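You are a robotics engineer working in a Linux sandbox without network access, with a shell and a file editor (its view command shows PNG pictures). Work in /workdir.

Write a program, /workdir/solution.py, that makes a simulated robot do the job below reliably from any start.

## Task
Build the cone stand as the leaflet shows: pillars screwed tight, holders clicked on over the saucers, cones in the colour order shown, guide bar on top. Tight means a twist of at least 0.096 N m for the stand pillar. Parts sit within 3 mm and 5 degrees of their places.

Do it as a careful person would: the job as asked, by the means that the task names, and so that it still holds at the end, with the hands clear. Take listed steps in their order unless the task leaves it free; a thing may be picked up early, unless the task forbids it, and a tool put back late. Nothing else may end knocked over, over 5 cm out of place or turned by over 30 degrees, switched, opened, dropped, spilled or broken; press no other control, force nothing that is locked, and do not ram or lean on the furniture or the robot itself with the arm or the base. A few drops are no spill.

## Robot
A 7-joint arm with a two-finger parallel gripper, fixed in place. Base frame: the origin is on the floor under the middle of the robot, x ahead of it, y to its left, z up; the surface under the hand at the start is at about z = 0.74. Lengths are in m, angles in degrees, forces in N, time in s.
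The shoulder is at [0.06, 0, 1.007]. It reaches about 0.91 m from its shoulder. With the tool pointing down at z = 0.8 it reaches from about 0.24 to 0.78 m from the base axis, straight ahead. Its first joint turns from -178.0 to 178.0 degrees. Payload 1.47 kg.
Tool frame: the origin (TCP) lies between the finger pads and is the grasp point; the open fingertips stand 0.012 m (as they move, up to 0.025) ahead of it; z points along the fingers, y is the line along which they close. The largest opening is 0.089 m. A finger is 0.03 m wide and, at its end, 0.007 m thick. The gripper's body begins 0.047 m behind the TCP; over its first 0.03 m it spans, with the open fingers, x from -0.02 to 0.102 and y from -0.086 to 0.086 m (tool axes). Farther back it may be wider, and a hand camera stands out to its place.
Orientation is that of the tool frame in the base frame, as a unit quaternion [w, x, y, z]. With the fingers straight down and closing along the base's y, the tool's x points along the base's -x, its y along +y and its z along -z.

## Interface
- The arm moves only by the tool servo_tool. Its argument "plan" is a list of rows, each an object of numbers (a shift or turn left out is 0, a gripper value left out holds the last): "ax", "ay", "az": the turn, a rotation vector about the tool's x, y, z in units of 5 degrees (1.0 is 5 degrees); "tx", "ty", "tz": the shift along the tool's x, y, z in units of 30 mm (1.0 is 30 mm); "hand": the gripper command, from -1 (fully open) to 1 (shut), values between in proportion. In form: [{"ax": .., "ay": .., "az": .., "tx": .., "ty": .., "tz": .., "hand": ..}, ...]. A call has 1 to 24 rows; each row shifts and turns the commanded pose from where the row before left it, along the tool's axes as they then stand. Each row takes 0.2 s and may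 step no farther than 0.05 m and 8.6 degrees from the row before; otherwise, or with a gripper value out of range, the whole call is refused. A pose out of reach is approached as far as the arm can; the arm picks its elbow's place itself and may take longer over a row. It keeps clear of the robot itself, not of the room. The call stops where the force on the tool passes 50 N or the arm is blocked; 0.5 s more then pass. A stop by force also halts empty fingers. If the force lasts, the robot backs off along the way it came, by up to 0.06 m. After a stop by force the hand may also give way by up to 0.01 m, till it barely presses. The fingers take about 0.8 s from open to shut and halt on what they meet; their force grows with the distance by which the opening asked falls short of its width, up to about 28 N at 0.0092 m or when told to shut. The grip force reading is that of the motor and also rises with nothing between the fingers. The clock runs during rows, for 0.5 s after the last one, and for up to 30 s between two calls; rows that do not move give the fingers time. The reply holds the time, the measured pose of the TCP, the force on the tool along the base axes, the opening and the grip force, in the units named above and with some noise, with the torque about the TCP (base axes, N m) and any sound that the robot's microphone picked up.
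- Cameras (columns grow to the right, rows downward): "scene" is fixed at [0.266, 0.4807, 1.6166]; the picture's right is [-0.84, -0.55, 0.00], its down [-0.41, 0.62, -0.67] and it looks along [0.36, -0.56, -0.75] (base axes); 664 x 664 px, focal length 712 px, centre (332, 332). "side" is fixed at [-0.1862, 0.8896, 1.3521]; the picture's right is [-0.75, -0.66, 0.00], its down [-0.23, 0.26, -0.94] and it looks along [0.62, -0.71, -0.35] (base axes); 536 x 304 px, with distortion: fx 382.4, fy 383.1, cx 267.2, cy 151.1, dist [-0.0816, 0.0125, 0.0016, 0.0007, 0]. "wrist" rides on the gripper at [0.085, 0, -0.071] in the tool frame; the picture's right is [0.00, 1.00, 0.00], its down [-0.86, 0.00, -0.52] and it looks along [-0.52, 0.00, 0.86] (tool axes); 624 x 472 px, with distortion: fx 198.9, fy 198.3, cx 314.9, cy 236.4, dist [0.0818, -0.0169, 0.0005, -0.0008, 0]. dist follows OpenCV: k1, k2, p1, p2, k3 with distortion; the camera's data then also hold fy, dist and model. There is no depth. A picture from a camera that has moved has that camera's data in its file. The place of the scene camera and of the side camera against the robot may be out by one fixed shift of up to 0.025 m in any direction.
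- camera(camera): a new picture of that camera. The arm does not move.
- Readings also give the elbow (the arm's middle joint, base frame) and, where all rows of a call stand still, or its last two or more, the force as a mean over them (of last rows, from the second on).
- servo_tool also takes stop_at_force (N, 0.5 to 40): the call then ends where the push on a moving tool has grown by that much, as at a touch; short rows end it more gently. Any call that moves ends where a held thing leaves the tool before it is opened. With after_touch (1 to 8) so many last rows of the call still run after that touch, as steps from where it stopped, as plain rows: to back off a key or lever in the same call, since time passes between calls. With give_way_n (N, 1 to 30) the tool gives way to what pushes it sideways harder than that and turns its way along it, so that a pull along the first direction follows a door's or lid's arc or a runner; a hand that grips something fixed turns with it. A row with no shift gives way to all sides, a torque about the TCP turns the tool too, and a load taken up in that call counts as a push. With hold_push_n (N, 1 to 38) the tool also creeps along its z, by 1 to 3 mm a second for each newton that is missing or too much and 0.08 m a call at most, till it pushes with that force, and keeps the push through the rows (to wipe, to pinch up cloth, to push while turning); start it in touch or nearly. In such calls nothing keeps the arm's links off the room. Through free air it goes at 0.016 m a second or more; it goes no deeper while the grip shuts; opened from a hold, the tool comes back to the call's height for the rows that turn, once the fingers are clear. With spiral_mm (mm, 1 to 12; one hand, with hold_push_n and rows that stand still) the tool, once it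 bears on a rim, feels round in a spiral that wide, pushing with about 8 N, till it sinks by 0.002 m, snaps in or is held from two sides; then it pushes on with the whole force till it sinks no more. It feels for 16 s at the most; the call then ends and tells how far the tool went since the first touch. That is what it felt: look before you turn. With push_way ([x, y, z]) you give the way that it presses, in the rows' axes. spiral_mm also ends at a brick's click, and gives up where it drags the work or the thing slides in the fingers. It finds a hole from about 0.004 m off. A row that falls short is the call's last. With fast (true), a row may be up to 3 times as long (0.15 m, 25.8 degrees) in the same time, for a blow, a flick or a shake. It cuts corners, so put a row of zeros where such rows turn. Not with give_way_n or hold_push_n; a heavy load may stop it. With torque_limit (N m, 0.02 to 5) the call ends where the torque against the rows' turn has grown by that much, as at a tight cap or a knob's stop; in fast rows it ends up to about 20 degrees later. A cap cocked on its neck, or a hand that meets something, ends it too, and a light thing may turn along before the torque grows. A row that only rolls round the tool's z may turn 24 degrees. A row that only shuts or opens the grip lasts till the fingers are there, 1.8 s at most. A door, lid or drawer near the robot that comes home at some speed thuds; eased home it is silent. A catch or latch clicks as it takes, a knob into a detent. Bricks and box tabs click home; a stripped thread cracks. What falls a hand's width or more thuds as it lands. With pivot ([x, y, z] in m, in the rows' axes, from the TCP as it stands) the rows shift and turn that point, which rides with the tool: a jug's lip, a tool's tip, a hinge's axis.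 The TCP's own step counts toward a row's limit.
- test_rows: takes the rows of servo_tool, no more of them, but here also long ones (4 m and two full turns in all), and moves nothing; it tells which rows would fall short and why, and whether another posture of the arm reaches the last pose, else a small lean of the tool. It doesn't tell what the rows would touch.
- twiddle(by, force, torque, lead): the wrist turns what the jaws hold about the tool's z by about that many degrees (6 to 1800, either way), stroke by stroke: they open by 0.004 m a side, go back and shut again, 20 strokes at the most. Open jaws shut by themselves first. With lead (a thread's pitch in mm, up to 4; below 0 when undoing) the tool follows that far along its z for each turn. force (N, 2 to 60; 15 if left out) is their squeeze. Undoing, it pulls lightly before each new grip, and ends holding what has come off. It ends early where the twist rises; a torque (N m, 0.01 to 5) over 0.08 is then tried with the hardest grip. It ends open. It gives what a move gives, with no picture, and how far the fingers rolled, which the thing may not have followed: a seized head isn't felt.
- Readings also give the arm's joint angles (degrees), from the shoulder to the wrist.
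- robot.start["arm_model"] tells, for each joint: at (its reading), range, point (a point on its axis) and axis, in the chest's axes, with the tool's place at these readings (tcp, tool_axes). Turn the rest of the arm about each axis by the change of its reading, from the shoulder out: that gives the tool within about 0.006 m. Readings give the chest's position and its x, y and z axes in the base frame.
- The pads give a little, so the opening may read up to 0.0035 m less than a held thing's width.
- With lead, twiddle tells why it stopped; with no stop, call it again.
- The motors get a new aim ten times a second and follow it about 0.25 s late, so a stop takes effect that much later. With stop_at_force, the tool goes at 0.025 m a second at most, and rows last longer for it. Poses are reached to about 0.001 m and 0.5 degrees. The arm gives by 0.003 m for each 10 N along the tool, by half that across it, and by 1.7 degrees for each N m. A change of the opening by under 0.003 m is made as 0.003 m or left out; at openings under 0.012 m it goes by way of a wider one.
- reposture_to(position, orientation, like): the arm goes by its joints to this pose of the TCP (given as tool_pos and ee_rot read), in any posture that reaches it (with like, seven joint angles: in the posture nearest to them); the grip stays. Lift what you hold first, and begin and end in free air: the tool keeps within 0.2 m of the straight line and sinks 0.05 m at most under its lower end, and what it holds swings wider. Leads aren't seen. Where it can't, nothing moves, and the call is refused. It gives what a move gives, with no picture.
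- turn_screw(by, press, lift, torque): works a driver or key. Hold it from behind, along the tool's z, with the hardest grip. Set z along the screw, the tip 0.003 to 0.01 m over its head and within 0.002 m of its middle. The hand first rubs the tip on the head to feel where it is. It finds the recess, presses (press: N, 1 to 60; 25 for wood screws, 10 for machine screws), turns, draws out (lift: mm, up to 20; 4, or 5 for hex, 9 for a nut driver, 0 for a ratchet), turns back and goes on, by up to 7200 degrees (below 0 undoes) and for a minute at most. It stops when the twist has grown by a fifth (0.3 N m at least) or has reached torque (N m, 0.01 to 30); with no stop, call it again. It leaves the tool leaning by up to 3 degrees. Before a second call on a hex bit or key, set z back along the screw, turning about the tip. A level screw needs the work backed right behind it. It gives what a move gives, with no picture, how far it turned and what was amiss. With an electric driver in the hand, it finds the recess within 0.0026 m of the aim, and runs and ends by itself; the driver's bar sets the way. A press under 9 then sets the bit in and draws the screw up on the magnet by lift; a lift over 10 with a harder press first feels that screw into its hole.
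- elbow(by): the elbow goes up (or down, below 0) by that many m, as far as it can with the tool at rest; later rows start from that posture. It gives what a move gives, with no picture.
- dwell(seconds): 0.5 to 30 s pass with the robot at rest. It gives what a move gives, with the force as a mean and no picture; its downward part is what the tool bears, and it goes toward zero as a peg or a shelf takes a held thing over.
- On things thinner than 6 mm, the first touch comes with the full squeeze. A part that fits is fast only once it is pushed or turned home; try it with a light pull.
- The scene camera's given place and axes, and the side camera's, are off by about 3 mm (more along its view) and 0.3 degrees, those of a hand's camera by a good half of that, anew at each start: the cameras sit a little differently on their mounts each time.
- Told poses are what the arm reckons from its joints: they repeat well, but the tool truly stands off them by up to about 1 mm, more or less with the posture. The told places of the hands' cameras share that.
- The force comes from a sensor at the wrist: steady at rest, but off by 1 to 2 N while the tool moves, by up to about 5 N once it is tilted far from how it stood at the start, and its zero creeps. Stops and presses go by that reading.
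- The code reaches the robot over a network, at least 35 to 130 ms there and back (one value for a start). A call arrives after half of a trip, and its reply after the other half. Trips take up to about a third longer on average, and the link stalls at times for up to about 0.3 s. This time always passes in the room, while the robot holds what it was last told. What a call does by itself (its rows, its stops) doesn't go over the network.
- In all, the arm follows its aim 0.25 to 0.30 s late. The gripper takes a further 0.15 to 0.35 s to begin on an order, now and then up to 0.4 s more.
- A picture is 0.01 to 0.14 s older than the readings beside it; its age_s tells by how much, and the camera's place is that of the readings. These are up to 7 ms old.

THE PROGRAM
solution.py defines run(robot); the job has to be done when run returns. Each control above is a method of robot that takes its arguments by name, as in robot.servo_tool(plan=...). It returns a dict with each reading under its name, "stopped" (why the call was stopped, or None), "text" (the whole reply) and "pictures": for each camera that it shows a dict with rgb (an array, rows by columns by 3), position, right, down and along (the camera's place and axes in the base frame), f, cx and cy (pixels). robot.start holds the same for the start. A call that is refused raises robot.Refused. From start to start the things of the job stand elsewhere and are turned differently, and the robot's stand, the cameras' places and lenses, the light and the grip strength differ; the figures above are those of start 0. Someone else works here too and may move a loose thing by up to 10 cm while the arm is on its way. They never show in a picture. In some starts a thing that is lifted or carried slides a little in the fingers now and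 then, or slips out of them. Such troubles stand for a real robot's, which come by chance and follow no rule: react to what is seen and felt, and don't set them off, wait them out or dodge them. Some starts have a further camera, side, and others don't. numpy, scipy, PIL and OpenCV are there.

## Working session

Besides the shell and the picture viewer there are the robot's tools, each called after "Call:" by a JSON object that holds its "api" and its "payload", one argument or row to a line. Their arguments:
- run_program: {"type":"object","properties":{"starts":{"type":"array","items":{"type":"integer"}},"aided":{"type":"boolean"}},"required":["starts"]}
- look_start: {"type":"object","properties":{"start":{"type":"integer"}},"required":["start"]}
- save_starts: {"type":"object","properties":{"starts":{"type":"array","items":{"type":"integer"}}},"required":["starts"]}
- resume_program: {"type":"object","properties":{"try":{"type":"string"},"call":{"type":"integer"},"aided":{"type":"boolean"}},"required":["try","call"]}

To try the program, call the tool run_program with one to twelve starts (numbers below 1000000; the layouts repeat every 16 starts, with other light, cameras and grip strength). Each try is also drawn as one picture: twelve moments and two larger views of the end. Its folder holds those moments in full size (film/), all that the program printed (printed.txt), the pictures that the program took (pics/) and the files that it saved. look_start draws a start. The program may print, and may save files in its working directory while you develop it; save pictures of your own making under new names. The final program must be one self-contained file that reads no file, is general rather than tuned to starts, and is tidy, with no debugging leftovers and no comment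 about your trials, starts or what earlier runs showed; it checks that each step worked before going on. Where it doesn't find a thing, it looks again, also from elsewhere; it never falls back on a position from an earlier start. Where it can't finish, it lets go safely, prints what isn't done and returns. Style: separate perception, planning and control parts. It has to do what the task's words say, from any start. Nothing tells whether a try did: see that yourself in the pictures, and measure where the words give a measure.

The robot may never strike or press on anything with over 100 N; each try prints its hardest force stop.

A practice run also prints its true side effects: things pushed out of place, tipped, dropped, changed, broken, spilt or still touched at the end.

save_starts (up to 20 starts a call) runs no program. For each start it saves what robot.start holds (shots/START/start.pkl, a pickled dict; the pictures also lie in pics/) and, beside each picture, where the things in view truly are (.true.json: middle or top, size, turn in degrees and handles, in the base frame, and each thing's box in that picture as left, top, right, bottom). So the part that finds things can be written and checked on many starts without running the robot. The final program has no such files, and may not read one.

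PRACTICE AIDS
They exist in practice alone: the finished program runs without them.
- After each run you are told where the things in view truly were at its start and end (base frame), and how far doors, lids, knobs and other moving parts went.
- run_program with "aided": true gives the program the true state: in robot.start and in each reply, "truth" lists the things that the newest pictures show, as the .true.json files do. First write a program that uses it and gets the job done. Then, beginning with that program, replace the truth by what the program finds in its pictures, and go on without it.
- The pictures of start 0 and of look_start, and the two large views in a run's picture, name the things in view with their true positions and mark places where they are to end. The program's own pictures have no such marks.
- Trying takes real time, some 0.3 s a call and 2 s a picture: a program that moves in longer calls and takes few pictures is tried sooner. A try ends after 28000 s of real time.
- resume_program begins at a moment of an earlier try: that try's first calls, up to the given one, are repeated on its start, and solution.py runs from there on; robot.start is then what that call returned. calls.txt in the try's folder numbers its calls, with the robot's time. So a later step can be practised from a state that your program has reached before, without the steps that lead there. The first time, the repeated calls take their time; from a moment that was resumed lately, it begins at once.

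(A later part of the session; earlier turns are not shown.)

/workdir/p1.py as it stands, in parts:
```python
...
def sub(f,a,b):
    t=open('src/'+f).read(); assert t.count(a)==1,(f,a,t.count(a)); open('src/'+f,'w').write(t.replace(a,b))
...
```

View /workdir/v/a.png

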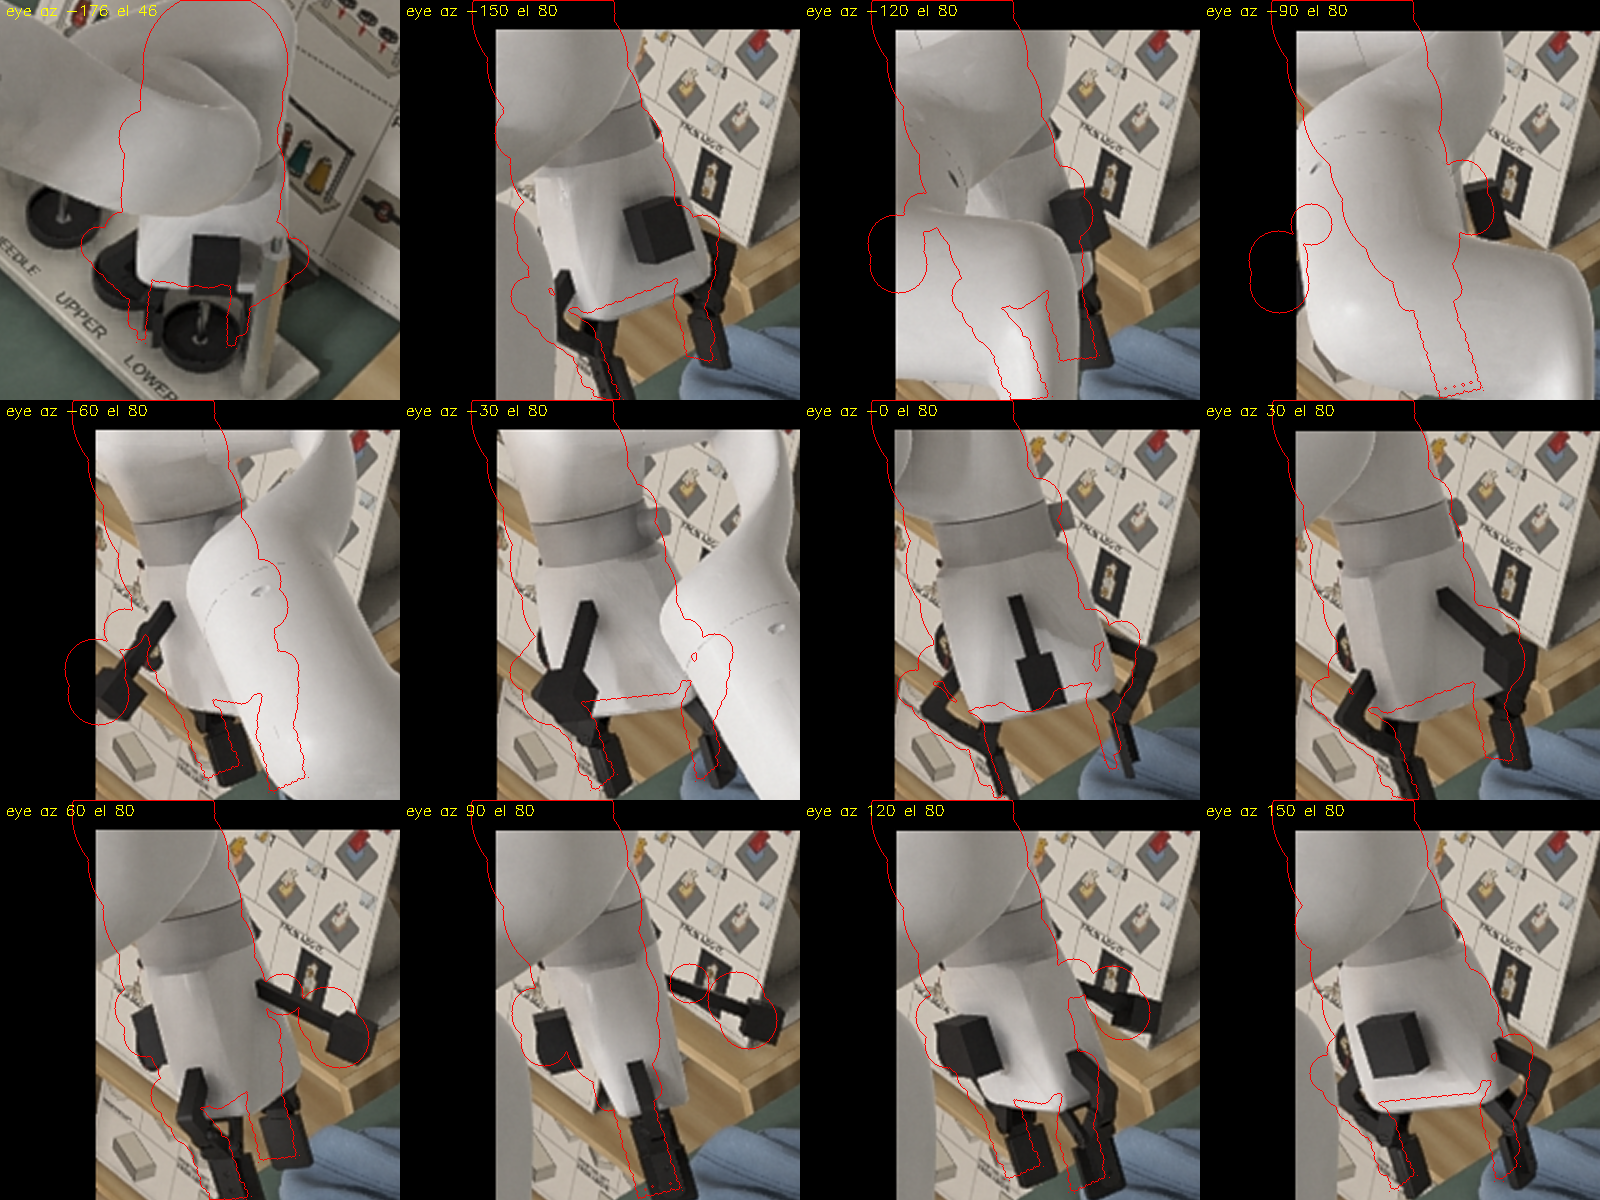

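```bash
cd /workdir && ls && grep -n "HAND_BODY" -A22 src/c_robot.py | head -80
```

```text
__pycache__
a.log
b.log
build.py
c.log
core.py
dev.py
dev_pil.py
dev_probe.py
dl.sh
dv.py
e1.py
e10.py
e11.py
e12.py
e12b.py
e13.py
e14.py
e15.py
e16.py
e17.py
e18.py
e19.py
e2.py
e20.py
e21.py
e22.py
e23.py
e24.py
e25.py
e26.py
e27.py
e28.py
e29.py
e3.py
e30.py
e31.py
e32.py
e33.py
e34.py
e35.py
e36.py
e37.py
e38.py
e39.py
e4.py
e40.py
e41.py
e42.py
e43.py
e44.py
e45.py
e46.py
e47.py
e48.py
e49.py
e5.py
e50.py
e51.py
e52.py
e53.py
e54.py
e55.py
e56.py
e57.py
e58.py
e59.py
e6.py
e60.py
e61.py
e62.py
e63.py
e64.py
e65.py
e7.py
e8.py
e9.py
joints.txt
lg.sh
lib0.py
log.txt
p1.py
p2.py
p3.py
pics
runs
shots
solution.py
src
src_ctx3
src_ctx4
src_ctx5
src_ctx6
src_ctx7
src_ctx8
start0
tools.py
v
30:HAND_BODY = np.array(
31-    [(x, y, -0.054, 0.008) for x in (-0.014, 0.014) for y in np.linspace(-0.04, 0.04, 11)]
32-    + [(0, y, -0.067, 0.021) for y in np.linspace(-0.032, 0.032, 5)]
33-    + [(0, y, -0.088, 0.032) for y in (-0.021, 0, 0.021)]
34-    + [(0, y, z, 0.039) for y in (-0.015, 0.015) for z in (-0.112, -0.138)]
35-    + [(0, 0, z, 0.046) for z in (-0.17, -0.2, -0.23)]
36-    + [(0, -0.04, -0.165, 0.018)]
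37-    + [(-0.043, y, z, 0.016) for y in (-0.007, 0.007) for z in (-0.093, -0.111)])
38-CAMERA_BODY = np.array([(0.092, 0, -0.075, 0.02), (0.088, 0, -0.09, 0.02), (0.06, 0, -0.108, 0.014)])
39-
40-
41-def hand_spheres(opening):
42:    return np.vstack([finger_spheres(round(min(opening, OPEN), 3)), HAND_BODY, CAMERA_BODY])
43-
44-
45-SHOULDER = np.array([0.06, 0.0, 1.007])
46-UPPER_ARM, FOREARM, FOREARM_BEND = 0.2977, 0.3512, np.radians(12.75)
47-WRIST_BEHIND, WRIST_ASIDE = 0.247, 0.076
48-LAST_JOINT_RANGE = 155.0
49-LEAST_SPARE, PLANNED_SPARE = 0.001, 0.006  # of the arm's reach: on the way, and at a pose to work in
50-
51-Posture = collections.namedtuple("Posture", "spheres last_joint spare strain")
52-
53-
54-def arm_posture(tools):
55-    """The elbow-up posture for an array of tool poses, with the reach that it has to spare."""
56-    def dot(a, b):
57-        return np.sum(a * b, axis=1, keepdims=True)
58-
59-    axis = tools[:, :3, 2]
60-    flange = tools[:, :3, 3] - WRIST_BEHIND * axis
61-    outward = aside = unit((flange - SHOULDER) * (1, 1, 0))
62-    for _ in range(5):
63-        wrist = flange - WRIST_ASIDE * aside
64-        span = np.linalg.norm(wrist - SHOULDER, axis=1, keepdims=True)
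```

```bash
cd /workdir && cat src/e_planning.py
```

```text
# ======================================================================================
# Planning
# ======================================================================================

LEAST_GAP = 0.0012
TRAVEL_GAP = 0.018
MOST_ROUTES = 40
BATCH = 150  # tool poses that are checked at a time
SHOVE_LENGTH = 0.05
SHOVE_ANGLES = [side + angle for side in (0, 180) for angle in (-10, 0, 10, 30, 60, 90, 120, 150)]
SHOVE_BITE = 0.0035  # how far under a part's top the fingertips are sent
SHOVE_DEPTH = 0.0015  # and then further; the arm's give makes that some 5 N
EASY_SPOT = np.array([0.5, 0.0, TABLE])  # the middle of what the hand reaches well
SEAT_HEIGHTS = {"pillar": BASE_TOP, "saucer": BASE_TOP, "holder": 0.020, "cone": 0.020,
                "bar": BASE_TOP + PILLAR_SHOULDER}
ENTRY_HEIGHTS = {"pillar": STUD_TOP, "saucer": SPINDLE_TOP, "holder": SPINDLE_TOP, "cone": 0.070,
                 "bar": BASE_TOP + PILLAR_LENGTH}


def family(kind):
    return kind.name.split()[-1]


@dataclass(eq=False)
class Grip:
    """A way to hold a part: its pose in the tool, and its width between the pads."""
    in_tool: np.ndarray
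    width: float
    cost: float
    mounts: bool = False  # fit for putting the part on the base
    stands: bool = False  # fit for standing the part on its foot


def across(height, lean, offset, depth, width):
    """A part's pose in the tool with its axis across the closing direction.

    The axis leans that much from the fingers; its point at that height lies at that
    offset from the middle of the pads and at that depth behind the fingertips.
    """
    return shift(offset, 0, fingertip_reach(width) - depth) @ turn("y", 180 + lean) @ shift(z=-height)


def by_corner(height, lean, bite, width):
    """Like across, for a lying part: the lower corner of the pads passes its axis by bite."""
    corner = -0.015 * np.sign(np.sin(np.radians(2 * lean)))
    return (shift(corner, 0, fingertip_reach(width)) @ turn("y", 180 + lean)
            @ shift(-bite * np.sign(lean), 0, -height))


def both_ways(*values):
    return sorted({sign * value for value in values for sign in (1, -1)})


def side_grips(height, width, depths):
    """Grips for a round part that lies on its side."""
    return [Grip(across(height, lean, offset, depth, width), width,
                 40 * (max(depths) - depth) + 25 * abs(offset) + abs(abs(lean) - 50) / 150
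                 + 0.1 * (lean > 0), stands=abs(lean) <= 62)
            for lean in both_ways(42, 52, 62, 80, 96, 112, 126, 140) for offset in both_ways(0, 0.007)
            for depth in depths]


def saucer_grips(upright, leans):
    """Grips by the rim, for a saucer that lies flat, either side up, or leans on something."""
    edgewise = [Grip(across(0.006, lean, 0, depth, 0.058), 0.058, 50 * (0.014 - depth))
                for lean in both_ways(*range(30, 151, 15)) for depth in (0.005, 0.009, 0.014)]
    if upright:
        return edgewise + [
            Grip(across(0.012, lean, offset, depth, 0.058), 0.058,
                 150 * (0.009 - depth) + 30 * abs(offset) + abs(lean) / 40, True, True)
            for lean in leans for offset in both_ways(0, 0.007) for depth in (0.006, 0.0075, 0.009)]
    return edgewise + [
        Grip(across(height, 180 + lean, 0.013 * np.sign(lean), 0.002, 0.058), 0.058,
             150 * (0.007 - height) + abs(abs(lean) - 50) / 100)
        for lean in both_ways(0, 20, 38, 42, 50, 56, 62) for height in (0.004, 0.0055, 0.007)]


@functools.lru_cache(maxsize=None)
def grips_for(name, attitude):
    leans, upright = both_ways(0, 7, 13, 20), attitude == "upright"
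    if name == "saucer":
        return saucer_grips(upright, leans)
    if name == "holder" and upright:
        return [Grip(across(0.05, lean, offset, 0.024, 0.029), 0.029,
                     30 * abs(offset) + abs(lean) / 30, abs(lean) <= 20, True)
                for lean in leans + both_ways(35) for offset in both_ways(0, 0.005)]
    if name == "holder":
        endwise = turn("x", 90) @ shift(z=-0.025)
        lengthwise = [Grip(shift(offset, 0, fingertip_reach(0.05) - depth) @ endwise, 0.05,
                           0.5 + 60 * (0.008 - depth) + 25 * abs(offset))
                      for offset in both_ways(0, 0.007) for depth in (-0.004, 0.002, 0.008)]
        return side_grips(0.027, 0.031, (0.004, 0.007, 0.011)) + lengthwise
    if name == "cone" and upright:
        return [Grip(across(0.066, lean, 0, 0.006, 0.045), 0.045, abs(lean) / 30, abs(lean) <= 30, True)
                for lean in leans + both_ways(30, 40, 50)]
    if name == "cone":
        return side_grips(0.06, 0.047, (0.005, 0.01, 0.016))
    if name == "pillar" and upright:
        return [Grip(across(0.145, lean, 0, 0.025, 0.017), 0.017, abs(lean) / 15, True, True)
                for lean in leans + both_ways(30)]
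    if name == "pillar":
        return [Grip(by_corner(height, lean, bite, 0.018), 0.018,
                     150 * (0.007 - bite) + 5 * abs(height - 0.105) + 1.0 * (height < 0.06),
                     abs(lean) < 55 and height > 0.06, abs(lean) < 65 and height > 0.06)
                for lean in both_ways(42, 50, 60, 75, 89, 105, 120, 130, 140)
                for height in (0.045, 0.065, 0.085, 0.105, 0.125) for bite in (0.004, 0.007)]
    return [Grip(across(0.008, lean, 0, depth, 0.02) @ shift(offset), 0.02,
                 80 * (0.011 - depth) + abs(lean) / 20 + 25 * abs(offset), abs(offset) < 0.07)
            for lean in leans + both_ways(30, 40) for depth in (0.006, 0.008, 0.011)
            for offset in both_ways(0, 0.02, 0.04, 0.06, 0.09, 0.12, 0.135)]


def spins_of(thing):
    """The turns about its own axis that leave a part as it is, for the fingers."""
    if thing.kind.name == "bar":
        return 0, 180
    return range(0, 360, 60 if thing.kind.name == "pillar" and thing.attitude == "upright" else 15)


def squared_up(thing):
    """The thing's pose; for a round one, spun so that its y axis is level."""
    if not thing.kind.round:
        return thing.pose
    lean, tilt = (thing.pose[:3, 2], thing.tilt) if thing.tilt > 1 else (thing.middle - SHOULDER, 0)
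    return pose(thing.pose[:3, 3]) @ turn("z", bearing(lean)) @ turn("y", tilt)


def spun_like(part, frame):
    """The part's pose, spun about its own axis to come nearest to the given frame."""
    if part.kind.round:
        swing = np.cross(frame[:3, 2], part.pose[:3, 2])
        return pose(part.pose[:3, 3], cv2.Rodrigues(swing)[0] @ frame[:3, :3])
    return min((part.pose @ turn("z", spin) for spin in spins_of(part)),
               key=lambda spun: np.linalg.norm(rotation_between(frame, spun)))


def on_table(kind, spot, heading, tilt):
    """The pose in which a part touches the table under its middle at that spot."""
    frame = pose(spot) @ turn("z", heading) @ turn("y", tilt) @ pose(-kind.middle)
    return shift(z=TABLE - apply(frame, kind.corners)[:, 2].min()) @ frame


def carried_spheres(kind, in_tool):
    """Spheres that cover a held part, in the tool frame; a pillar gets room to slide down."""
    sizes = np.ptp(kind.corners, axis=0)
    longest = np.argmax(sizes)
    shares = np.linspace(-0.55 if kind.name == "pillar" else -0.45, 0.45, 2 + int(sizes.max() / 0.018))
    steps = np.outer(shares, sizes * np.eye(3)[longest])
    radius = np.sort(sizes)[1] / 2 + 0.002
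    if kind.name == "saucer":
        steps, radius = lathe((0.008, 0), (0.022, 0), sides=12), 0.0105
    return np.c_[apply(in_tool, kind.middle + steps), np.full(len(steps), radius)]


def separations(part, others):
    """Roughly how far a part is from each of the others; below zero where they overlap."""
    return np.array([min(other.gap(part.edge_points).min(), part.gap(other.edge_points).min())
                     for other in others])


def long_axis(part):
    return part.pose[:3, np.argmax(np.ptp(part.kind.corners, axis=0))]


def along_middle(part):
    """A part's middle and, if it is long, some points to either side of that."""
    shares = both_ways(0, 0.3, 0.6) if part.kind.radius > 0.08 else [0]
    return [part.middle + share * part.kind.radius * long_axis(part) for share in shares]


def top_points(part):
    """The highest points of a part, along its middle."""
    points, tops = part.edge_points, []
    for spot in along_middle(part):
        near = points[np.linalg.norm((points - spot)[:, :2], axis=1) < 0.034]
        highest = near[near[:, 2] > near[:, 2].max() - 0.002]
        tops.append(np.r_[highest[:, :2].mean(axis=0), highest[:, 2].max()])
    return tops


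Shove = collections.namedtuple("Shove", "cost part tool way")


@dataclass
class Move:
    """Take a part in a grip and bring it to its seat, or to a better resting pose."""
    part: Thing
    grip: Grip
    pick: np.ndarray
    opening: float
    seat: np.ndarray
    resting_goals: callable  # gives resting poses with their costs; None if the part goes to its seat
    goals: tuple  # what it gave
    cost: float
    origin: np.ndarray = None  # where the part lay when it was taken
    failures: int = 0


class Planner:
    def __init__(self, scene, chain):
        self.scene, self.chain = scene, chain
        self.setbacks = []  # tool poses at which something went wrong
        self.stuck_at = []  # places at which a part could not be gripped

    @contextlib.contextmanager
    def attempt(self, tool):
        """Notes a tool pose as a setback, unless what is done within ends without trouble."""
        self.setbacks.append(tool)
        yield
        self.setbacks.pop()

    # ----- clearances -----

    def gaps(self, tools, spheres, skip=()):
        """For each tool pose, the least gap to the ground and to the other things."""
        if len(tools) > BATCH:
            return np.hstack([self.gaps(tools[first:first + BATCH], spheres, skip)
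                              for first in range(0, len(tools), BATCH)])
        arm, _, spare, _ = arm_posture(tools)
        centres = np.einsum("nij,sj->nsi", tools[:, :3, :3], spheres[:, :3]) + tools[:, None, :3, 3]
        centres = np.concatenate([centres, arm[..., :3]], axis=1)
        radii = np.r_[spheres[:, 3], arm[0, :, 3]]
        ground = np.where(spare > LEAST_SPARE, (centres[..., 2] - radii).min(axis=1) - TABLE, -1.0)
        things = np.full(len(tools), 0.05)
        for thing in self.scene.things:
            live = np.flatnonzero(np.minimum(ground, things) > 0)
            if thing in skip or thing is self.scene.held or not len(live):
                continue
            local = apply(inverse(thing.pose), centres[live])
            low, high = thing.kind.corners.min(axis=0), thing.kind.corners.max(axis=0)
            near = np.maximum(low - local, local - high).max(axis=-1) - radii < 0.03
            gap = np.full(near.shape, np.inf)
            gap[near] = np.min([solid.gap(local[near]) for solid in thing.kind.solids], axis=0)
            least = ground if thing.kind.colour == "wood" else things
            least[live] = np.minimum(least[live], (gap - radii).min(axis=1))
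        return ground, things

    def cloth_depth(self, tools, spheres):
        centres = np.einsum("nij,sj->nsi", tools[:, :3, :3], spheres[:, :3]) + tools[:, None, :3, 3]
        cells = (centres[..., 1::-1] - (GRID_Y[0], GRID_X[0])) / CELL
        heights = sample(np.float32(self.scene.cloth_height), cells)
        depths = np.where(heights > 0, TABLE + heights - centres[..., 2] + spheres[:, 3], 0)
        return depths.max(axis=1).clip(0)

    def costs(self, tools, width, opening, part):
        """How awkward each tool pose is, with the fingers anywhere from width to opening."""
        tools = np.reshape(tools, (-1, 4, 4))
        lean = np.degrees(np.arccos(np.clip(-tools[:, 2, 2], -1, 1)))
        costs = np.full(len(tools), np.inf)
        raised = arm_posture(shift(z=0.04) @ tools)
        usable = np.flatnonzero((lean < 66) & (raised.spare > PLANNED_SPARE)
                                & (np.abs(raised.last_joint) < LAST_JOINT_RANGE))
        if len(usable):
            tools = tools[usable]
            spheres = np.vstack([hand_spheres(opening), finger_spheres(round(width, 3))])
            ground, things = self.gaps(tools, spheres, [part])
            cost = (0.4 * np.exp(-ground.clip(0) / 0.002) + 3 * np.exp(-things.clip(0) / 0.004)
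                    + 25 * self.cloth_depth(tools, spheres) + (lean[usable] / 70) ** 2
                    + raised.strain[usable])
            for setback in self.setbacks:
                unlike = np.square((tools - setback)[:, :3] / (0.4, 0.4, 0.2, 0.03)).sum(axis=(1, 2))
                cost += 1.5 * np.exp(-unlike)
            costs[usable] = np.where(np.minimum(ground, things) > LEAST_GAP, cost, np.inf)
        return costs

    # ----- picking and placing -----

    def picks(self, part, grips):
        """For each grip, the best (cost, tool pose, opening) at which to take the part."""
        frames = np.array([squared_up(part) @ turn("z", spin) for spin in spins_of(part)])
        best = {}
        for width in {grip.width for grip in grips}:
            group = [grip for grip in grips if grip.width == width]
            tools = np.array([frames @ inverse(grip.in_tool) for grip in group])
            sideways = np.abs(tools[..., 2, 1])
            for play, extra in ((0.02, 0.0), (0.011, 0.4)):
                costs = self.costs(tools, width, width + play, part).reshape(sideways.shape)
                for grip, row, poses in zip(group, costs + extra + 1.5 * sideways, tools):
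                    if row.min() < best.get(grip, (np.inf,))[0]:
                        best[grip] = (row.min(), poses[row.argmin()], width + play)
        return best

    def best_goal(self, part, grip, in_tool, goals, extras, near=None):
        """The least awkward (cost, end pose) for a part in a grip; near is a tool pose to keep to."""
        tools = np.array(goals) @ inverse(in_tool)
        costs = self.costs(tools, grip.width, grip.width + 0.012, part) + extras
        if near is not None:
            costs += np.linalg.norm((tools - near)[:, :3] * (0.5, 0.5, 0.5, 3), axis=(1, 2))
        return costs.min(), goals[costs.argmin()]

    def goal_of(self, move, near=None):
        """Where the held part is to end, as it now sits in the fingers; None if there is no room."""
        goals, extras = move.goals or self.seat_goals(move.part, move.seat)
        for drop in (0.0, 0.003, 0.007) if goals else ():  # it may be let go a little early
            cost, goal = self.best_goal(move.part, move.grip, self.scene.in_tool, shift(z=drop) @ goals,
                                        extras, near)
            if np.isfinite(cost):
                return shift(z=-drop) @ goal
        return None

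    def seat_goals(self, part, seat):
        """Poses on the seat; a saucer may also be let go at a slant, and falls flat by itself."""
        seated = self.scene.one("base").pose @ seat
        spins = (0, 180) if part.kind.name == "bar" else range(0, 360, 15)
        ways = list(itertools.product(spins, both_ways(0, 7, 14) if part.kind.name == "saucer" else [0]))
< truncated lines 306-329 >
...nd apart and room[k] > min(part.kind.radius, 0.06) + 0.012:
                chosen.append((costs[k], spots[k]))
        return chosen

    def with_room(self, part, entries):
        """Of entries of (pose, cost), those in which the whole part is over bare table, as two lists."""
        edges = part.kind.solids[0].edge_points
        spots = np.array([apply(goal, edges[::1 + len(edges) // 100]) for goal, _ in entries])
        room = self.room_round(spots.reshape(-1, 3), part).reshape(len(entries), -1) if entries else []
        entries = [entry for entry, gaps in zip(entries, room) if gaps.min() > 0.008]
        return [goal for goal, _ in entries], np.array([cost for _, cost in entries])

    def standing_goals(self, part):
        entries = [(pose(spot) @ turn("z", spin), cost)
                   for cost, spot in self.free_spots(part) for spin in range(0, 360, 30)]
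        return self.with_room(part, entries)

    def tilted_goals(self, part, tolls):
        """Poses on the free table; tolls gives the tilts that will do, each with its cost."""
        entries = [(on_table(part.kind, spot, heading, tilt) @ turn("z", spin), cost + toll)
                   for cost, spot in self.free_spots(part) for heading in range(0, 360, 30)
                   for tilt, toll in tolls.items() for spin in (0, 180)]
        return self.with_room(part, entries)

    def tipped_goals(self, part):
        """Poses on its edge from which a flat part falls onto its foot when it is let go."""
        return self.tilted_goals(part, {tilt: tilt / 40 for tilt in (20, 40, 55, 68, 72, 76)})

    def flat_goals(self, part):
        """Poses with the same side up as now."""
        tilt = min(part.kind.level_tilts, key=lambda tilt: abs(tilt - part.tilt))
        return self.tilted_goals(part, {tilt: 0.0})

    def any_goals(self, part):
        """Poses at any tilt, best those in which the part rests; a pillar is safest lying."""
        rests = part.kind.level_tilts[part.kind.name == "pillar":]
        return self.tilted_goals(part, {tilt: min(abs(tilt - rest) for rest in rests) / 20
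                                        for tilt in (*rests, 20, 40, 60, 75, 105, 130, 160)})

    def lying_goals(self, part):
        """Poses on the side from which the part can be stood up next."""
        grips = [grip for grip in grips_for(family(part.kind), "lying") if grip.stands]
        entries = []
        for (cost, spot), heading in itertools.product(self.free_spots(part, 2), range(0, 360, 45)):
            frame = on_table(part.kind, spot, heading, part.kind.level_tilts[1])
            tools = [frame @ turn("z", spin) @ inverse(grip.in_tool)
                     for grip in grips[::5] for spin in (0, 180)]
            cost += self.costs(tools, grips[0].width, grips[0].width + 0.02, part).min()
            entries += [(frame @ turn("z", spin), cost) for spin in range(0, 360, 45)]
        return self.with_room(part, entries)

    def ways_on(self, part):
        """What may be done with a part next, as (toll, which grips suit, its resting goals)."""
        def any_grip(_):
            return True

        mount = (0.0, lambda grip: grip.mounts, None)
        stand = (1.5, lambda grip: grip.stands, self.standing_goals)
        if part.kind.name == "bar":
            return [mount, (3.0, any_grip, self.flat_goals)]
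        if part.kind.name == "saucer":
            return [mount, stand, (2.0, any_grip, self.tipped_goals), (7.0, any_grip, self.flat_goals)]
        return [mount, stand] + [(3.7, any_grip, self.lying_goals)] * (part.attitude != "upright")

    def goals_after_failure(self, move):
        """Where a held part is to go now. After two failures it is put down, to be taken anew."""
        part = move.part
        if move.failures < 2:
            return move.resting_goals and move.resting_goals(part)
        if move.failures > 2:
            return self.any_goals(part)
        if part.kind.name == "pillar" and move.grip.stands:
            return self.standing_goals(part)
        return [move.origin @ turn("z", spin) for spin in (0, 180)], 0.0

    def is_blocked(self, seat, part):
        """Whether another loose part lies where a part would be on a seat."""
        seated = Thing(part.kind, self.scene.one("base").pose @ seat)
        others = [thing for thing in self.scene.things
                  if thing.kind.loose and thing.seat is None and thing is not part]
        return bool((separations(seated, others) < 0.002).any())

    def plan(self, part, seats):
        """The next move that brings a part towards the first clear one of some seats, or None."""
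        seat = min(seats, key=lambda seat: self.is_blocked(seat, part))
        picks = self.picks(part, grips_for(family(part.kind), part.attitude))
        ranked = sorted(picks, key=lambda grip: picks[grip][0] + grip.cost)
        best, blocked = None, self.is_blocked(seat, part)
        for toll, suits, resting_goals in self.ways_on(part):
            goals = None
            for grip in filter(suits, ranked):
                cost = toll + grip.cost + picks[grip][0] + 8.0 * blocked
                if best and cost >= best.cost:
                    break
                goals = goals or (resting_goals(part) if resting_goals else self.seat_goals(part, seat))
                if not goals[0]:
                    break
                cost += self.best_goal(part, grip, grip.in_tool, *goals)[0]
                if cost < (best.cost if best else np.inf):
                    best = Move(part, grip, *picks[grip][1:], seat, resting_goals,
                                resting_goals and goals, cost)
        return best

    def screwing_pose(self, pillar):
        """The tool straight over a pillar, with the last joint in the middle of its range."""
        top = pose(pillar.pose[:3, 3]) @ turn("z", bearing(pillar.middle - SHOULDER) + 180)
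        return top @ inverse(across(0.145, 0, 0, 0.025, 0.017))

    def touch(self, point, part, way=np.zeros(3), beside=False):
        """The best (cost, tool pose) for the shut fingertips at a point on or beside a part.

        From there they have to be free to go on along the way.
        """
        slants = [(lean, offset) for lean in both_ways(0, 6, 12, 18, 24, 36)
                  for offset in ((-0.007, 0, 0.007) if lean == 0 else (0.015 * np.sign(lean),))]
        tips = np.array([inverse(across(0, lean, offset, 0, 0)) for lean, offset in slants])
        spins = np.array([pose(point) @ turn("z", spin) for spin in range(0, 360, 15)])
        tools = (spins[:, None] @ tips).reshape(-1, 4, 4)
        costs = self.costs(tools, 0, 0, None if beside else part)
        for share in (0.35, 0.7, 1.0) if way.any() else ():
            live = np.isfinite(costs)
            further = self.costs(pose(share * way) @ tools[live], 0, 0, part)
            costs[live] = np.maximum(costs[live], further)
        costs += np.tile([abs(lean) / 30 + 30 * abs(offset) for lean, offset in slants], len(spins))
        return costs.min(), tools[costs.argmin()]

    def press_pose(self, seated, holder):
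        """A tool pose with the shut fingertips bearing on the middle of a seated holder's top."""
        cost, tool = self.touch(apply(seated, (0, 0, 0.05)), holder)
        return tool if np.isfinite(cost) else None

    def free_way(self, part, heading):
        """The shift by which a part can slide towards a heading before it meets something."""
        others = [thing for thing in self.scene.things if thing is not part]
        way, now = np.zeros(3), separations(part, others).clip(None, 0.001)
        for length in np.arange(0.005, SHOVE_LENGTH + 0.001, 0.005):
            further = apply(turn("z", heading), (length, 0, 0))
            moved = Thing(part.kind, pose(further) @ part.pose)
            if now.min() < -0.004 or (separations(moved, others) < now - 0.0015).any():
                break
            way = further
        return way

    def outlook(self, part, way):
        """How hard a part would be to grip, once it has slid along a way."""
        start, others = part.pose, [thing for thing in self.scene.things if thing is not part]
        part.pose = pose(way) @ start
        part.pose = laid_flat(part, level_under(part.middle, others))
        picks = self.picks(part, grips_for(family(part.kind), part.attitude))
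        spots = np.array(along_middle(part))
        walls = [solid.gap(apply(inverse(other.pose), spots))
                 for other in others for solid in other.kind.solids
                 if apply(other.pose, solid.corners)[:, 2].max() > spots[0, 2]]
        cost = 5 * np.linalg.norm(part.middle - EASY_SPOT) - 150 * min(np.min(walls, axis=0).max(), 0.05)
        for place in self.stuck_at:
            cost += 2 * np.exp(-np.sum(np.square((part.middle - place) / 0.03)))
        part.pose = start
        return cost + min([pick[0] for pick in picks.values()] + [8.0])

    def plan_shove(self, part):
        """The push from behind, or else the drag by its top, that leaves a part best placed; or None."""
        self.stuck_at.append(part.middle)
        ways = [share * self.free_way(part, bearing(long_axis(part)) + angle)
                for angle in SHOVE_ANGLES for share in (1.0, 0.5)]
        ways = [(self.outlook(part, way) + abs(way @ long_axis(part)) / np.linalg.norm(way) / 2, way)
                for way in ways if np.linalg.norm(way) > 0.007]
        best, tips = Shove(np.inf, part, None, None), finger_spheres(0.0)
        for outlook, way in sorted(ways, key=lambda entry: entry[0]):
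            for top, run_up in itertools.product(top_points(part), (0.016, 0.03, 0.045, 0.0)):
                toll, lead = outlook + (10 * run_up or 1.5), run_up * unit(way)
                if toll < best.cost:
                    point = top - lead - UP * (SHOVE_BITE + SHOVE_DEPTH) * bool(run_up)
                    cost, tool = self.touch(point, part, lead + way, bool(run_up))
                    if toll + cost < best.cost:
                        slack = (part.gap(apply(tool, tips[:, :3])) - tips[:, 3]).min().clip(0, run_up)
                        tool = shift(z=top[2] - SHOVE_BITE - point[2]) @ tool
                        best = Shove(toll + cost, part, tool, way + slack * unit(way))
        return best if np.isfinite(best.cost) else None

    # ----- travel -----

    def clearance(self, tools, spheres):
        return np.minimum(*self.gaps(tools, spheres)) - self.cloth_depth(tools, spheres)

    def detours(self, start, goal):
        """Ways up, across and down, as (cost, stops), the cheapest first."""
        options = []
        for height in np.arange(min(start[2, 3], goal[2, 3]), 1.2, 0.02):
            ends = [lifted(end, height) for end in (start, goal)]
            for inward, straighten in itertools.product((1.0, 0.62, 0.52, 0.42, 0.32), (False, True)):
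                vias = [drawn_in(end, max(height, end[2, 3]), inward, straighten) for end in ends]
                stops = [start, ends[0], *vias, ends[1], goal]
                cost = sum(map(distance, stops, stops[1:])) + 0.4 * straighten + 0.5 * height
                if self.scene.held:  # it is carried low, and not along the table's edge
                    cost += 4 * height + 3 * max(0.36 - min(via[0, 3] for via in vias), 0)
                options.append((cost, stops))
        return sorted(options, key=lambda option: option[0])

    def route(self, start, goal, opening, angles):
        """Legs of tool poses on the cheapest clear way from start to goal, or None."""
        spheres, ends = hand_spheres(opening), np.array([start, goal])
        if self.scene.held:
            spheres = np.vstack([spheres, carried_spheres(self.scene.held.kind, self.scene.in_tool)])
        end_gaps = self.clearance(ends, spheres).clip(-0.012) - 0.001
        onward = [shift(z=-depth) @ goal for depth in (0.035, 0.07, 0.11) if goal[2, 3] - depth > 0.77]
        best, least, weighed = None, np.inf, 0
        for cost, stops in self.detours(start, goal):
            if cost >= least or weighed == MOST_ROUTES:
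                break
            legs = [sweep(a, b) for a, b in zip(stops, stops[1:])]
            poses = np.array([stops[1]] + legs[1] + legs[2] + legs[3])
            if (np.abs(np.diff(arm_posture(poses).last_joint)) < 40).all():
                ranges = np.linalg.norm(poses[:, None, :3, 3] - ends[:, :3, 3], axis=2)
                needed = (end_gaps + 0.15 * ranges).min(axis=1).clip(None, TRAVEL_GAP / 3)
                gaps = np.where(ranges[:, 0] < 0.002, TRAVEL_GAP, self.clearance(poses, spheres))
                cost += 0.1 * np.square(1 - gaps.clip(None, TRAVEL_GAP) / TRAVEL_GAP).sum()
                if (gaps > needed).all() and cost < least:
                    cost, weighed = cost + self.chain.risk(angles, sum(legs, []) + onward), weighed + 1
                    if cost < least:
                        best, least = [leg for leg in legs if leg], cost
        return best


def lifted(tool, height):
    """The pose raised straight up towards a height, as far as the arm reaches."""
    rise = max(height - tool[2, 3], 0)
    poses = np.tile(tool, (2 + int(rise / 0.005), 1, 1))
    poses[:, 2, 3] += np.linspace(0, rise, len(poses))
    spare = arm_posture(poses).spare
    return poses[np.cumprod(spare[1:] > min(spare[0], PLANNED_SPARE)).sum()]


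def drawn_in(tool, height, radius, straighten):
    """The pose at that height, drawn in to at most that far from the shoulder's axis."""
    own_radius, azimuth, _, twist, *swing = polar(tool)
    return from_polar(min(own_radius, radius), azimuth, height, twist,
                      *np.multiply(swing, not straighten))


def polar(tool):
    """Radius and azimuth about the shoulder, height, and twist and swing against that azimuth."""
    outward = tool[:2, 3] - SHOULDER[:2]
    local = turn("z", -bearing(outward))[:3, :3] @ tool[:3, :3]
    swing = unit(np.cross(-UP, local[:, 2])) * np.radians(angle_between(-UP, local[:, 2]))
    twist = bearing(cv2.Rodrigues(-swing)[0] @ local[:, 0])
    return np.array([np.linalg.norm(outward), bearing(outward), tool[2, 3], twist, *swing])


def from_polar(radius, azimuth, height, twist, *swing):
    lean = pose(rotation=cv2.Rodrigues(np.array(swing))[0])
    return around_shoulder(radius, azimuth, height) @ lean @ pointing(twist)


def sweep(start, goal):
    """Poses from start (left out) to goal, on a way that keeps the arm's posture."""
    first, last = polar(start), polar(goal)
    change = np.abs(last - first)
    way = np.linalg.norm([change[0], np.radians(change[1]) * max(first[0], last[0]), change[2]])
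    angle = abs(last[1] - first[1] + last[3] - first[3]) + np.degrees(np.linalg.norm(change[4:]))
    angle += change[1] * max(np.linalg.norm(first[4:]), np.linalg.norm(last[4:]))
    count = int(np.ceil(max(way / 0.028, angle / 7.0) - 1e-3))
    return [from_polar(*step) for step in np.linspace(first, last, count + 1)[1:]]
```

```bash
cd /workdir && cat e34.py | head -60; cat p1.py; cat build.py; sed -n 1,30p src/c_robot.py
```

```text
from dv import *
CH=Chain(load(0),toolpose(load(0)))
def scene(s):
    th,b,c=pickle.load(open(f'v/s{s}.pkl','rb')); sc=Scene(); sc.things=[Thing(KINDS[k],P,slack=sl) for k,P,sl in th]; sc.bare_table,sc.cloth_height=b,c; return sc
def builder(sc):
    B=Builder.__new__(Builder); B.scene=sc; B.planner=Planner(sc,CH); B.colours=list(CONE_COLOURS); return B
def go(pl,st,tool,goal,op,down,log):
    if abs(st[0][2])>30 and not pl.scene.held:
        f=free_pose(tool); st[0]=CH.track([bearing(f[:3,3]-SHOULDER),-10,0,110,0,50,0],[f]*8)[-1]; tool=f
    legs=pl.route(tool,goal,op,st[0])
    if legs is None: return None
    tr=CH.track(st[0],sum(legs,[])+stepwise(goal,down,.02)); st[0]=tr[-1]
    if tr[:,5].min()<8 or np.abs(tr[:,6]).max()>170: log.append('[J6 %.0f J7 %.0f]'%(tr[:,5].min(),np.abs(tr[:,6]).max()))
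    return legs
def simulate(B,tool,log,most=40):
    st=[CH.track([-35,-10,0,110,0,50,0],[tool]*8)[-1]]
    sc,pl=B.scene,B.planner; hs=[]
    for _ in range(most):
        if not B.open_steps(): return True
        seats=B.open_steps()[0]; first={n:s for n,s in seats[::-1]}
        ms=[pl.plan(p,[s for k,s in seats if k==n]) for n in first for p in sc.loose(n)]
        if not any(ms): log.append('NO PLAN '+seats[0][0]); return False
        m=min(filter(None,ms),key=lambda m:m.cost); p=m.part
        if go(pl,st,tool,lifted(m.pick,m.pick[2,3]+.11),m.opening,[m.pick,lifted(m.pick,m.pick[2,3]+.04)],log) is None: log.append('NO ROUTE to'); return False
        p.pose=m.pick@m.grip.in_tool; sc.grasp(p,m.pick); goal=pl.goal_of(m)
        if goal is None: log.append('NO GOAL'); return False
        t=goal@inverse(sc.in_tool); nm=family(p.kind); e=0 if m.goals else ENTRY_HEIGHTS[nm]-m.seat[2,3]
        legs=go(pl,st,lifted(m.pick,m.pick[2,3]+.04),lifted(t,t[2,3]+e+.035),m.grip.width,[t,lifted(t,t[2,3]+.07)],log)
        if legs is None: log.append('NO ROUTE'); return False
        low=max(apply(x@sc.in_tool,p.kind.corners)[:,2].min() for l in legs for x in l)-TABLE
        log.append('%s%s%.1f^%d'%(nm[:3],'*' if m.goals else '',m.cost,low*100))
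        sc.release(t); p.pose=goal; tool=lifted(t,t[2,3]+.07)
        if not m.goals:
            p.seat=inverse(sc.one('base').pose)@goal
            if nm=='holder' and pl.press_pose(goal,p) is None: log.append('NO PRESS'); return False
        elif nm=='saucer' and 45<p.tilt<135: p.pose=on_table(p.kind,p.middle*(1,1,0)+UP*TABLE,0,0)
if __name__=='__main__':
  for s in map(int,sys.argv[1:]):
    log=[]; t0=time.time(); ok=simulate(builder(scene(s)),survey_pose(*SURVEY[0]),log); print(s,ok,'%.0fs'%(time.time()-t0),' '.join(log),flush=True)
import re
def sub(f,a,b):
    t=open('src/'+f).read(); assert t.count(a)==1,(f,a,t.count(a)); open('src/'+f,'w').write(t.replace(a,b))
def between(f,a,b,new):
    t=open('src/'+f).read(); i=t.index(a); j=t.index(b,i) if b else len(t); open('src/'+f,'w').write(t[:i]+new+t[j:])
import glob,sys
parts=[open(f).read().rstrip('\n') for f in sorted(glob.glob('/workdir/src/*.py'))]
txt='\n\n\n'.join(parts)+'\n'
open('/workdir/core.py','w').write(txt)
if len(sys.argv)>1:
    if sys.argv[1]=='final': open('/workdir/solution.py','w').write(txt)
    else:
        import os; res=sys.argv[2] if len(sys.argv)>2 else None
        open('/workdir/solution.py','w').write(txt+'\n\nRESUME = %r\nDROP = %s\nSEED = %s\n'%(res and '/workdir/'+res,os.environ.get('DROP','{}'),os.environ.get('SEED','0'))+''.join(open('/workdir/'+f).read() for f in sys.argv[1].split(',')))
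# ======================================================================================
# The robot's shape and joints
# ======================================================================================

OPEN = 0.089


def fingertip_reach(opening):
    """How far the fingertips stand ahead of the TCP; they swing on 55 mm links."""
    return np.sqrt(0.055 ** 2 - (opening / 2 - 0.009) ** 2) - 0.030


@functools.lru_cache(maxsize=None)
def finger_spheres(opening):
    """Both fingers with their links, as rows of (x, y, z, radius) in the tool frame."""
    pad, tip = opening / 2, fingertip_reach(opening)
    swing = np.arcsin((pad - 0.009) / 0.055) + np.radians(24)
    knee = np.array([0.035 + 0.044 * np.sin(swing), -0.092 + 0.044 * np.cos(swing)])
    chain = np.array([(0.035, -0.092), knee, (pad + 0.022, tip - 0.060), (pad + 0.011, tip - 0.047)])
    spheres = [(x, pad + y, tip, 0.0) for x in (-0.015, 0.015) for y in (0, 0.007)]
    spheres += [(x, pad + 0.0035, tip - back, 0.0035)
                for x in np.linspace(-0.0115, 0.0115, 5) for back in (0.0035, 0.009)]
    spheres += [(x, pad + 0.007, tip - back, 0.007)
                for x in (-0.008, 0, 0.008) for back in (0.016, 0.024, 0.032, 0.04)]
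    spheres += [(0, *(a + share * (b - a)), 0.013)
                for a, b in zip(chain, chain[1:]) for share in (0.5, 1.0)]
    return np.vstack([spheres, np.array(spheres) * (1, -1, 1, 1)])


HAND_BODY = np.array(
```

```bash
cd /workdir && ls v/s*.pkl | wc -l && (timeout 280 python e34.py 0 1 2 3 4 5 6 7 > a.log 2>&1 & timeout 280 python e34.py 8 9 10 11 12 13 14 15 > b.log 2>&1; wait); cut -c1-200 a.log b.log
cat > p2.py <<'EOF'
from p1 import *
sub('c_robot.py',"""    + [(0, 0, z, 0.046) for z in (-0.17, -0.2, -0.23)]
""","""    + [(x, y, z, 0.02) for x in (-0.022, 0.022) for y in (-0.034, 0.034) for z in (-0.125, -0.145)]
    + [(0, 0, z, 0.05) for z in (-0.165, -0.2, -0.23)]
""")
sub('c_robot.py',"(-0.043, y, z, 0.016) for y in (-0.007, 0.007) for z in (-0.093, -0.111)])","(-0.045, y, z, 0.016) for y in (-0.011, 0.011) for z in (-0.093, -0.111, -0.129)])")
EOF
python p2.py; python build.py; (timeout 280 python e34.py 0 1 2 3 4 5 6 7 > a.log 2>&1 & timeout 280 python e34.py 8 9 10 11 12 13 14 15 > b.log 2>&1; wait); cut -c1-200 a.log b.log
```

```text
16
0 True 30s pil0.0^10 pil1.6^5 sau1.8^14 sau1.3^10 sau1.8^12 hol*4.2^4 hol0.8^10 hol*3.6^4 hol0.2^10 [J6 5 J7 117] [J6 4 J7 154] hol*5.0^3 hol0.8^10 con0.2^10 con0.7^10 con0.7^10 bar0.6^23
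1 True 31s pil0.0^6 pil1.6^5 sau1.8^12 sau1.2^10 sau1.7^10 hol*3.6^4 hol0.8^10 hol*4.4^4 hol0.2^10 hol*4.4^3 hol0.8^10 con0.6^10 con0.7^10 con*3.4^7 con0.2^10 bar0.6^23
2 True 31s pil0.0^5 pil1.0^5 sau1.8^10 sau1.1^10 sau1.8^10 hol*5.0^4 hol*3.4^3 hol0.8^10 hol*5.1^4 hol*3.4^3 hol0.2^10 hol*5.1^4 hol*3.4^3 hol0.6^10 con0.2^10 con0.6^10 con*5.8^5 con*3.3^4 con0.7^10 b
3 True 34s pil0.0^5 pil0.5^6 sau1.8^12 sau1.2^10 sau1.7^12 hol*3.6^3 hol0.8^10 hol*5.0^13 hol*3.4^3 hol0.2^10 hol*5.3^4 hol*3.5^3 hol0.8^10 con0.1^10 con0.6^10 con*6.5^5 con*3.1^4 con0.7^10 bar0.2^23
4 True 33s pil0.0^10 pil0.5^6 sau1.8^14 sau1.2^12 sau1.9^12 hol*3.9^3 hol0.8^10 hol*5.1^5 hol*3.4^3 hol0.2^10 hol*5.3^4 hol*3.4^3 hol0.8^10 con0.7^10 con1.1^10 con*3.4^9 con0.2^10 bar0.2^23
5 True 30s pil0.0^6 pil1.6^5 sau1.8^10 sau1.2^10 sau2.0^10 hol*3.6^4 hol0.6^10 hol*5.0^3 hol*3.5^3 hol0.2^10 hol*5.0^4 hol*3.4^3 hol0.8^10 con0.2^10 con0.6^16 con0.8^10 bar0.5^23
6 True 26s pil0.0^5 pil0.5^8 sau1.8^10 sau1.2^10 sau1.9^10 hol*3.9^4 hol0.7^10 hol*4.0^4 hol0.2^10 hol*5.2^4 hol*3.6^3 hol0.9^10 con0.8^10 con1.7^10 con*3.3^4 con0.2^10 bar0.1^23
7 True 26s pil0.0^6 pil0.5^5 sau1.8^10 sau1.1^10 sau1.8^10 hol*3.6^4 hol0.8^10 hol*3.6^5 hol0.2^10 hol*5.5^4 hol*3.4^3 hol0.6^10 con0.2^10 con1.4^10 con*4.6^6 con0.6^10 bar0.1^23
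8 True 34s pil0.0^5 pil1.0^5 sau1.8^12 sau1.2^10 sau1.8^10 hol*5.0^4 hol*3.6^3 hol0.8^10 hol*6.3^4 hol*3.6^3 hol0.2^10 hol*6.7^3 hol*3.6^3 hol0.8^10 con0.7^10 con0.7^10 con*3.3^5 con0.2^10 bar0.2^23
9 True 32s pil0.0^6 pil1.0^6 sau1.6^12 sau1.2^10 sau1.8^12 hol*3.6^3 hol0.8^10 hol*5.0^4 hol*3.4^3 hol0.2^10 hol*6.0^4 hol*3.4^4 hol0.8^10 con0.7^10 con0.7^10 con*3.5^9 con0.2^10 bar0.2^23
10 True 23s pil0.0^5 pil0.5^5 sau1.8^10 sau1.1^10 sau2.0^10 hol*3.8^3 hol0.8^10 hol*4.0^4 hol0.2^10 hol*5.1^4 hol*3.4^3 hol0.6^10 con0.2^10 con0.5^10 con1.5^10 bar0.1^23
11 True 30s pil0.0^6 pil0.5^8 sau1.8^14 sau1.3^10 sau1.8^12 hol*3.7^4 hol0.6^10 hol*3.6^4 hol0.2^10 hol*5.1^4 hol*3.4^3 hol0.8^10 con0.2^10 con0.7^10 con0.7^10 bar0.1^23
12 True 26s pil0.0^6 pil0.5^5 sau1.8^10 sau1.2^10 sau1.9^10 hol*3.8^4 hol0.7^10 hol*4.0^4 hol0.2^10 [J6 5 J7 127] hol*4.2^6 hol0.9^10 con0.2^10 con0.8^10 con1.1^10 bar0.1^23
13 True 30s pil0.0^5 pil1.6^6 sau1.8^10 sau1.1^10 sau1.9^10 hol*3.6^3 hol0.8^10 hol*5.0^4 hol*3.5^3 hol0.2^10 hol*5.1^3 hol*3.5^3 hol0.7^10 con0.2^10 con0.5^10 con*5.8^5 con*3.1^4 con0.7^10 bar0.5^23
14 True 29s pil0.0^6 pil1.0^5 sau1.8^12 sau1.2^10 sau1.6^20 hol*4.2^4 hol0.6^10 hol*3.8^4 hol0.2^10 hol*5.3^11 hol0.8^10 con0.2^10 con0.6^10 con*6.6^7 con*3.4^4 con0.5^10 bar0.2^23
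15 True 27s pil0.0^6 pil0.5^5 sau1.8^10 sau1.1^10 sau1.8^10 hol*4.0^4 hol0.8^10 hol*4.9^4 hol0.2^10 hol*4.1^3 hol0.6^10 con0.2^10 con1.4^10 con*5.7^5 con*3.3^6 con0.6^10 bar0.1^23
```

```bash
cd /workdir; sed -n 30,42p src/c_robot.py; ls -la a.log b.log; cut -c1-200 a.log b.log
```

```text
HAND_BODY = np.array(
    [(x, y, -0.054, 0.008) for x in (-0.014, 0.014) for y in np.linspace(-0.04, 0.04, 11)]
    + [(0, y, -0.067, 0.021) for y in np.linspace(-0.032, 0.032, 5)]
    + [(0, y, -0.088, 0.032) for y in (-0.021, 0, 0.021)]
    + [(0, y, z, 0.039) for y in (-0.015, 0.015) for z in (-0.112, -0.138)]
    + [(x, y, z, 0.02) for x in (-0.022, 0.022) for y in (-0.034, 0.034) for z in (-0.125, -0.145)]
    + [(0, 0, z, 0.05) for z in (-0.165, -0.2, -0.23)]
    + [(0, -0.04, -0.165, 0.018)]
    + [(-0.045, y, z, 0.016) for y in (-0.011, 0.011) for z in (-0.093, -0.111, -0.129)])
CAMERA_BODY = np.array([(0.092, 0, -0.075, 0.02), (0.088, 0, -0.09, 0.02), (0.06, 0, -0.108, 0.014)])


def hand_spheres(opening):
-rw-r--r-- 1 agent agent 0 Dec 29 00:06 a.log
-rw-r--r-- 1 agent agent 0 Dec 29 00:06 b.log
```

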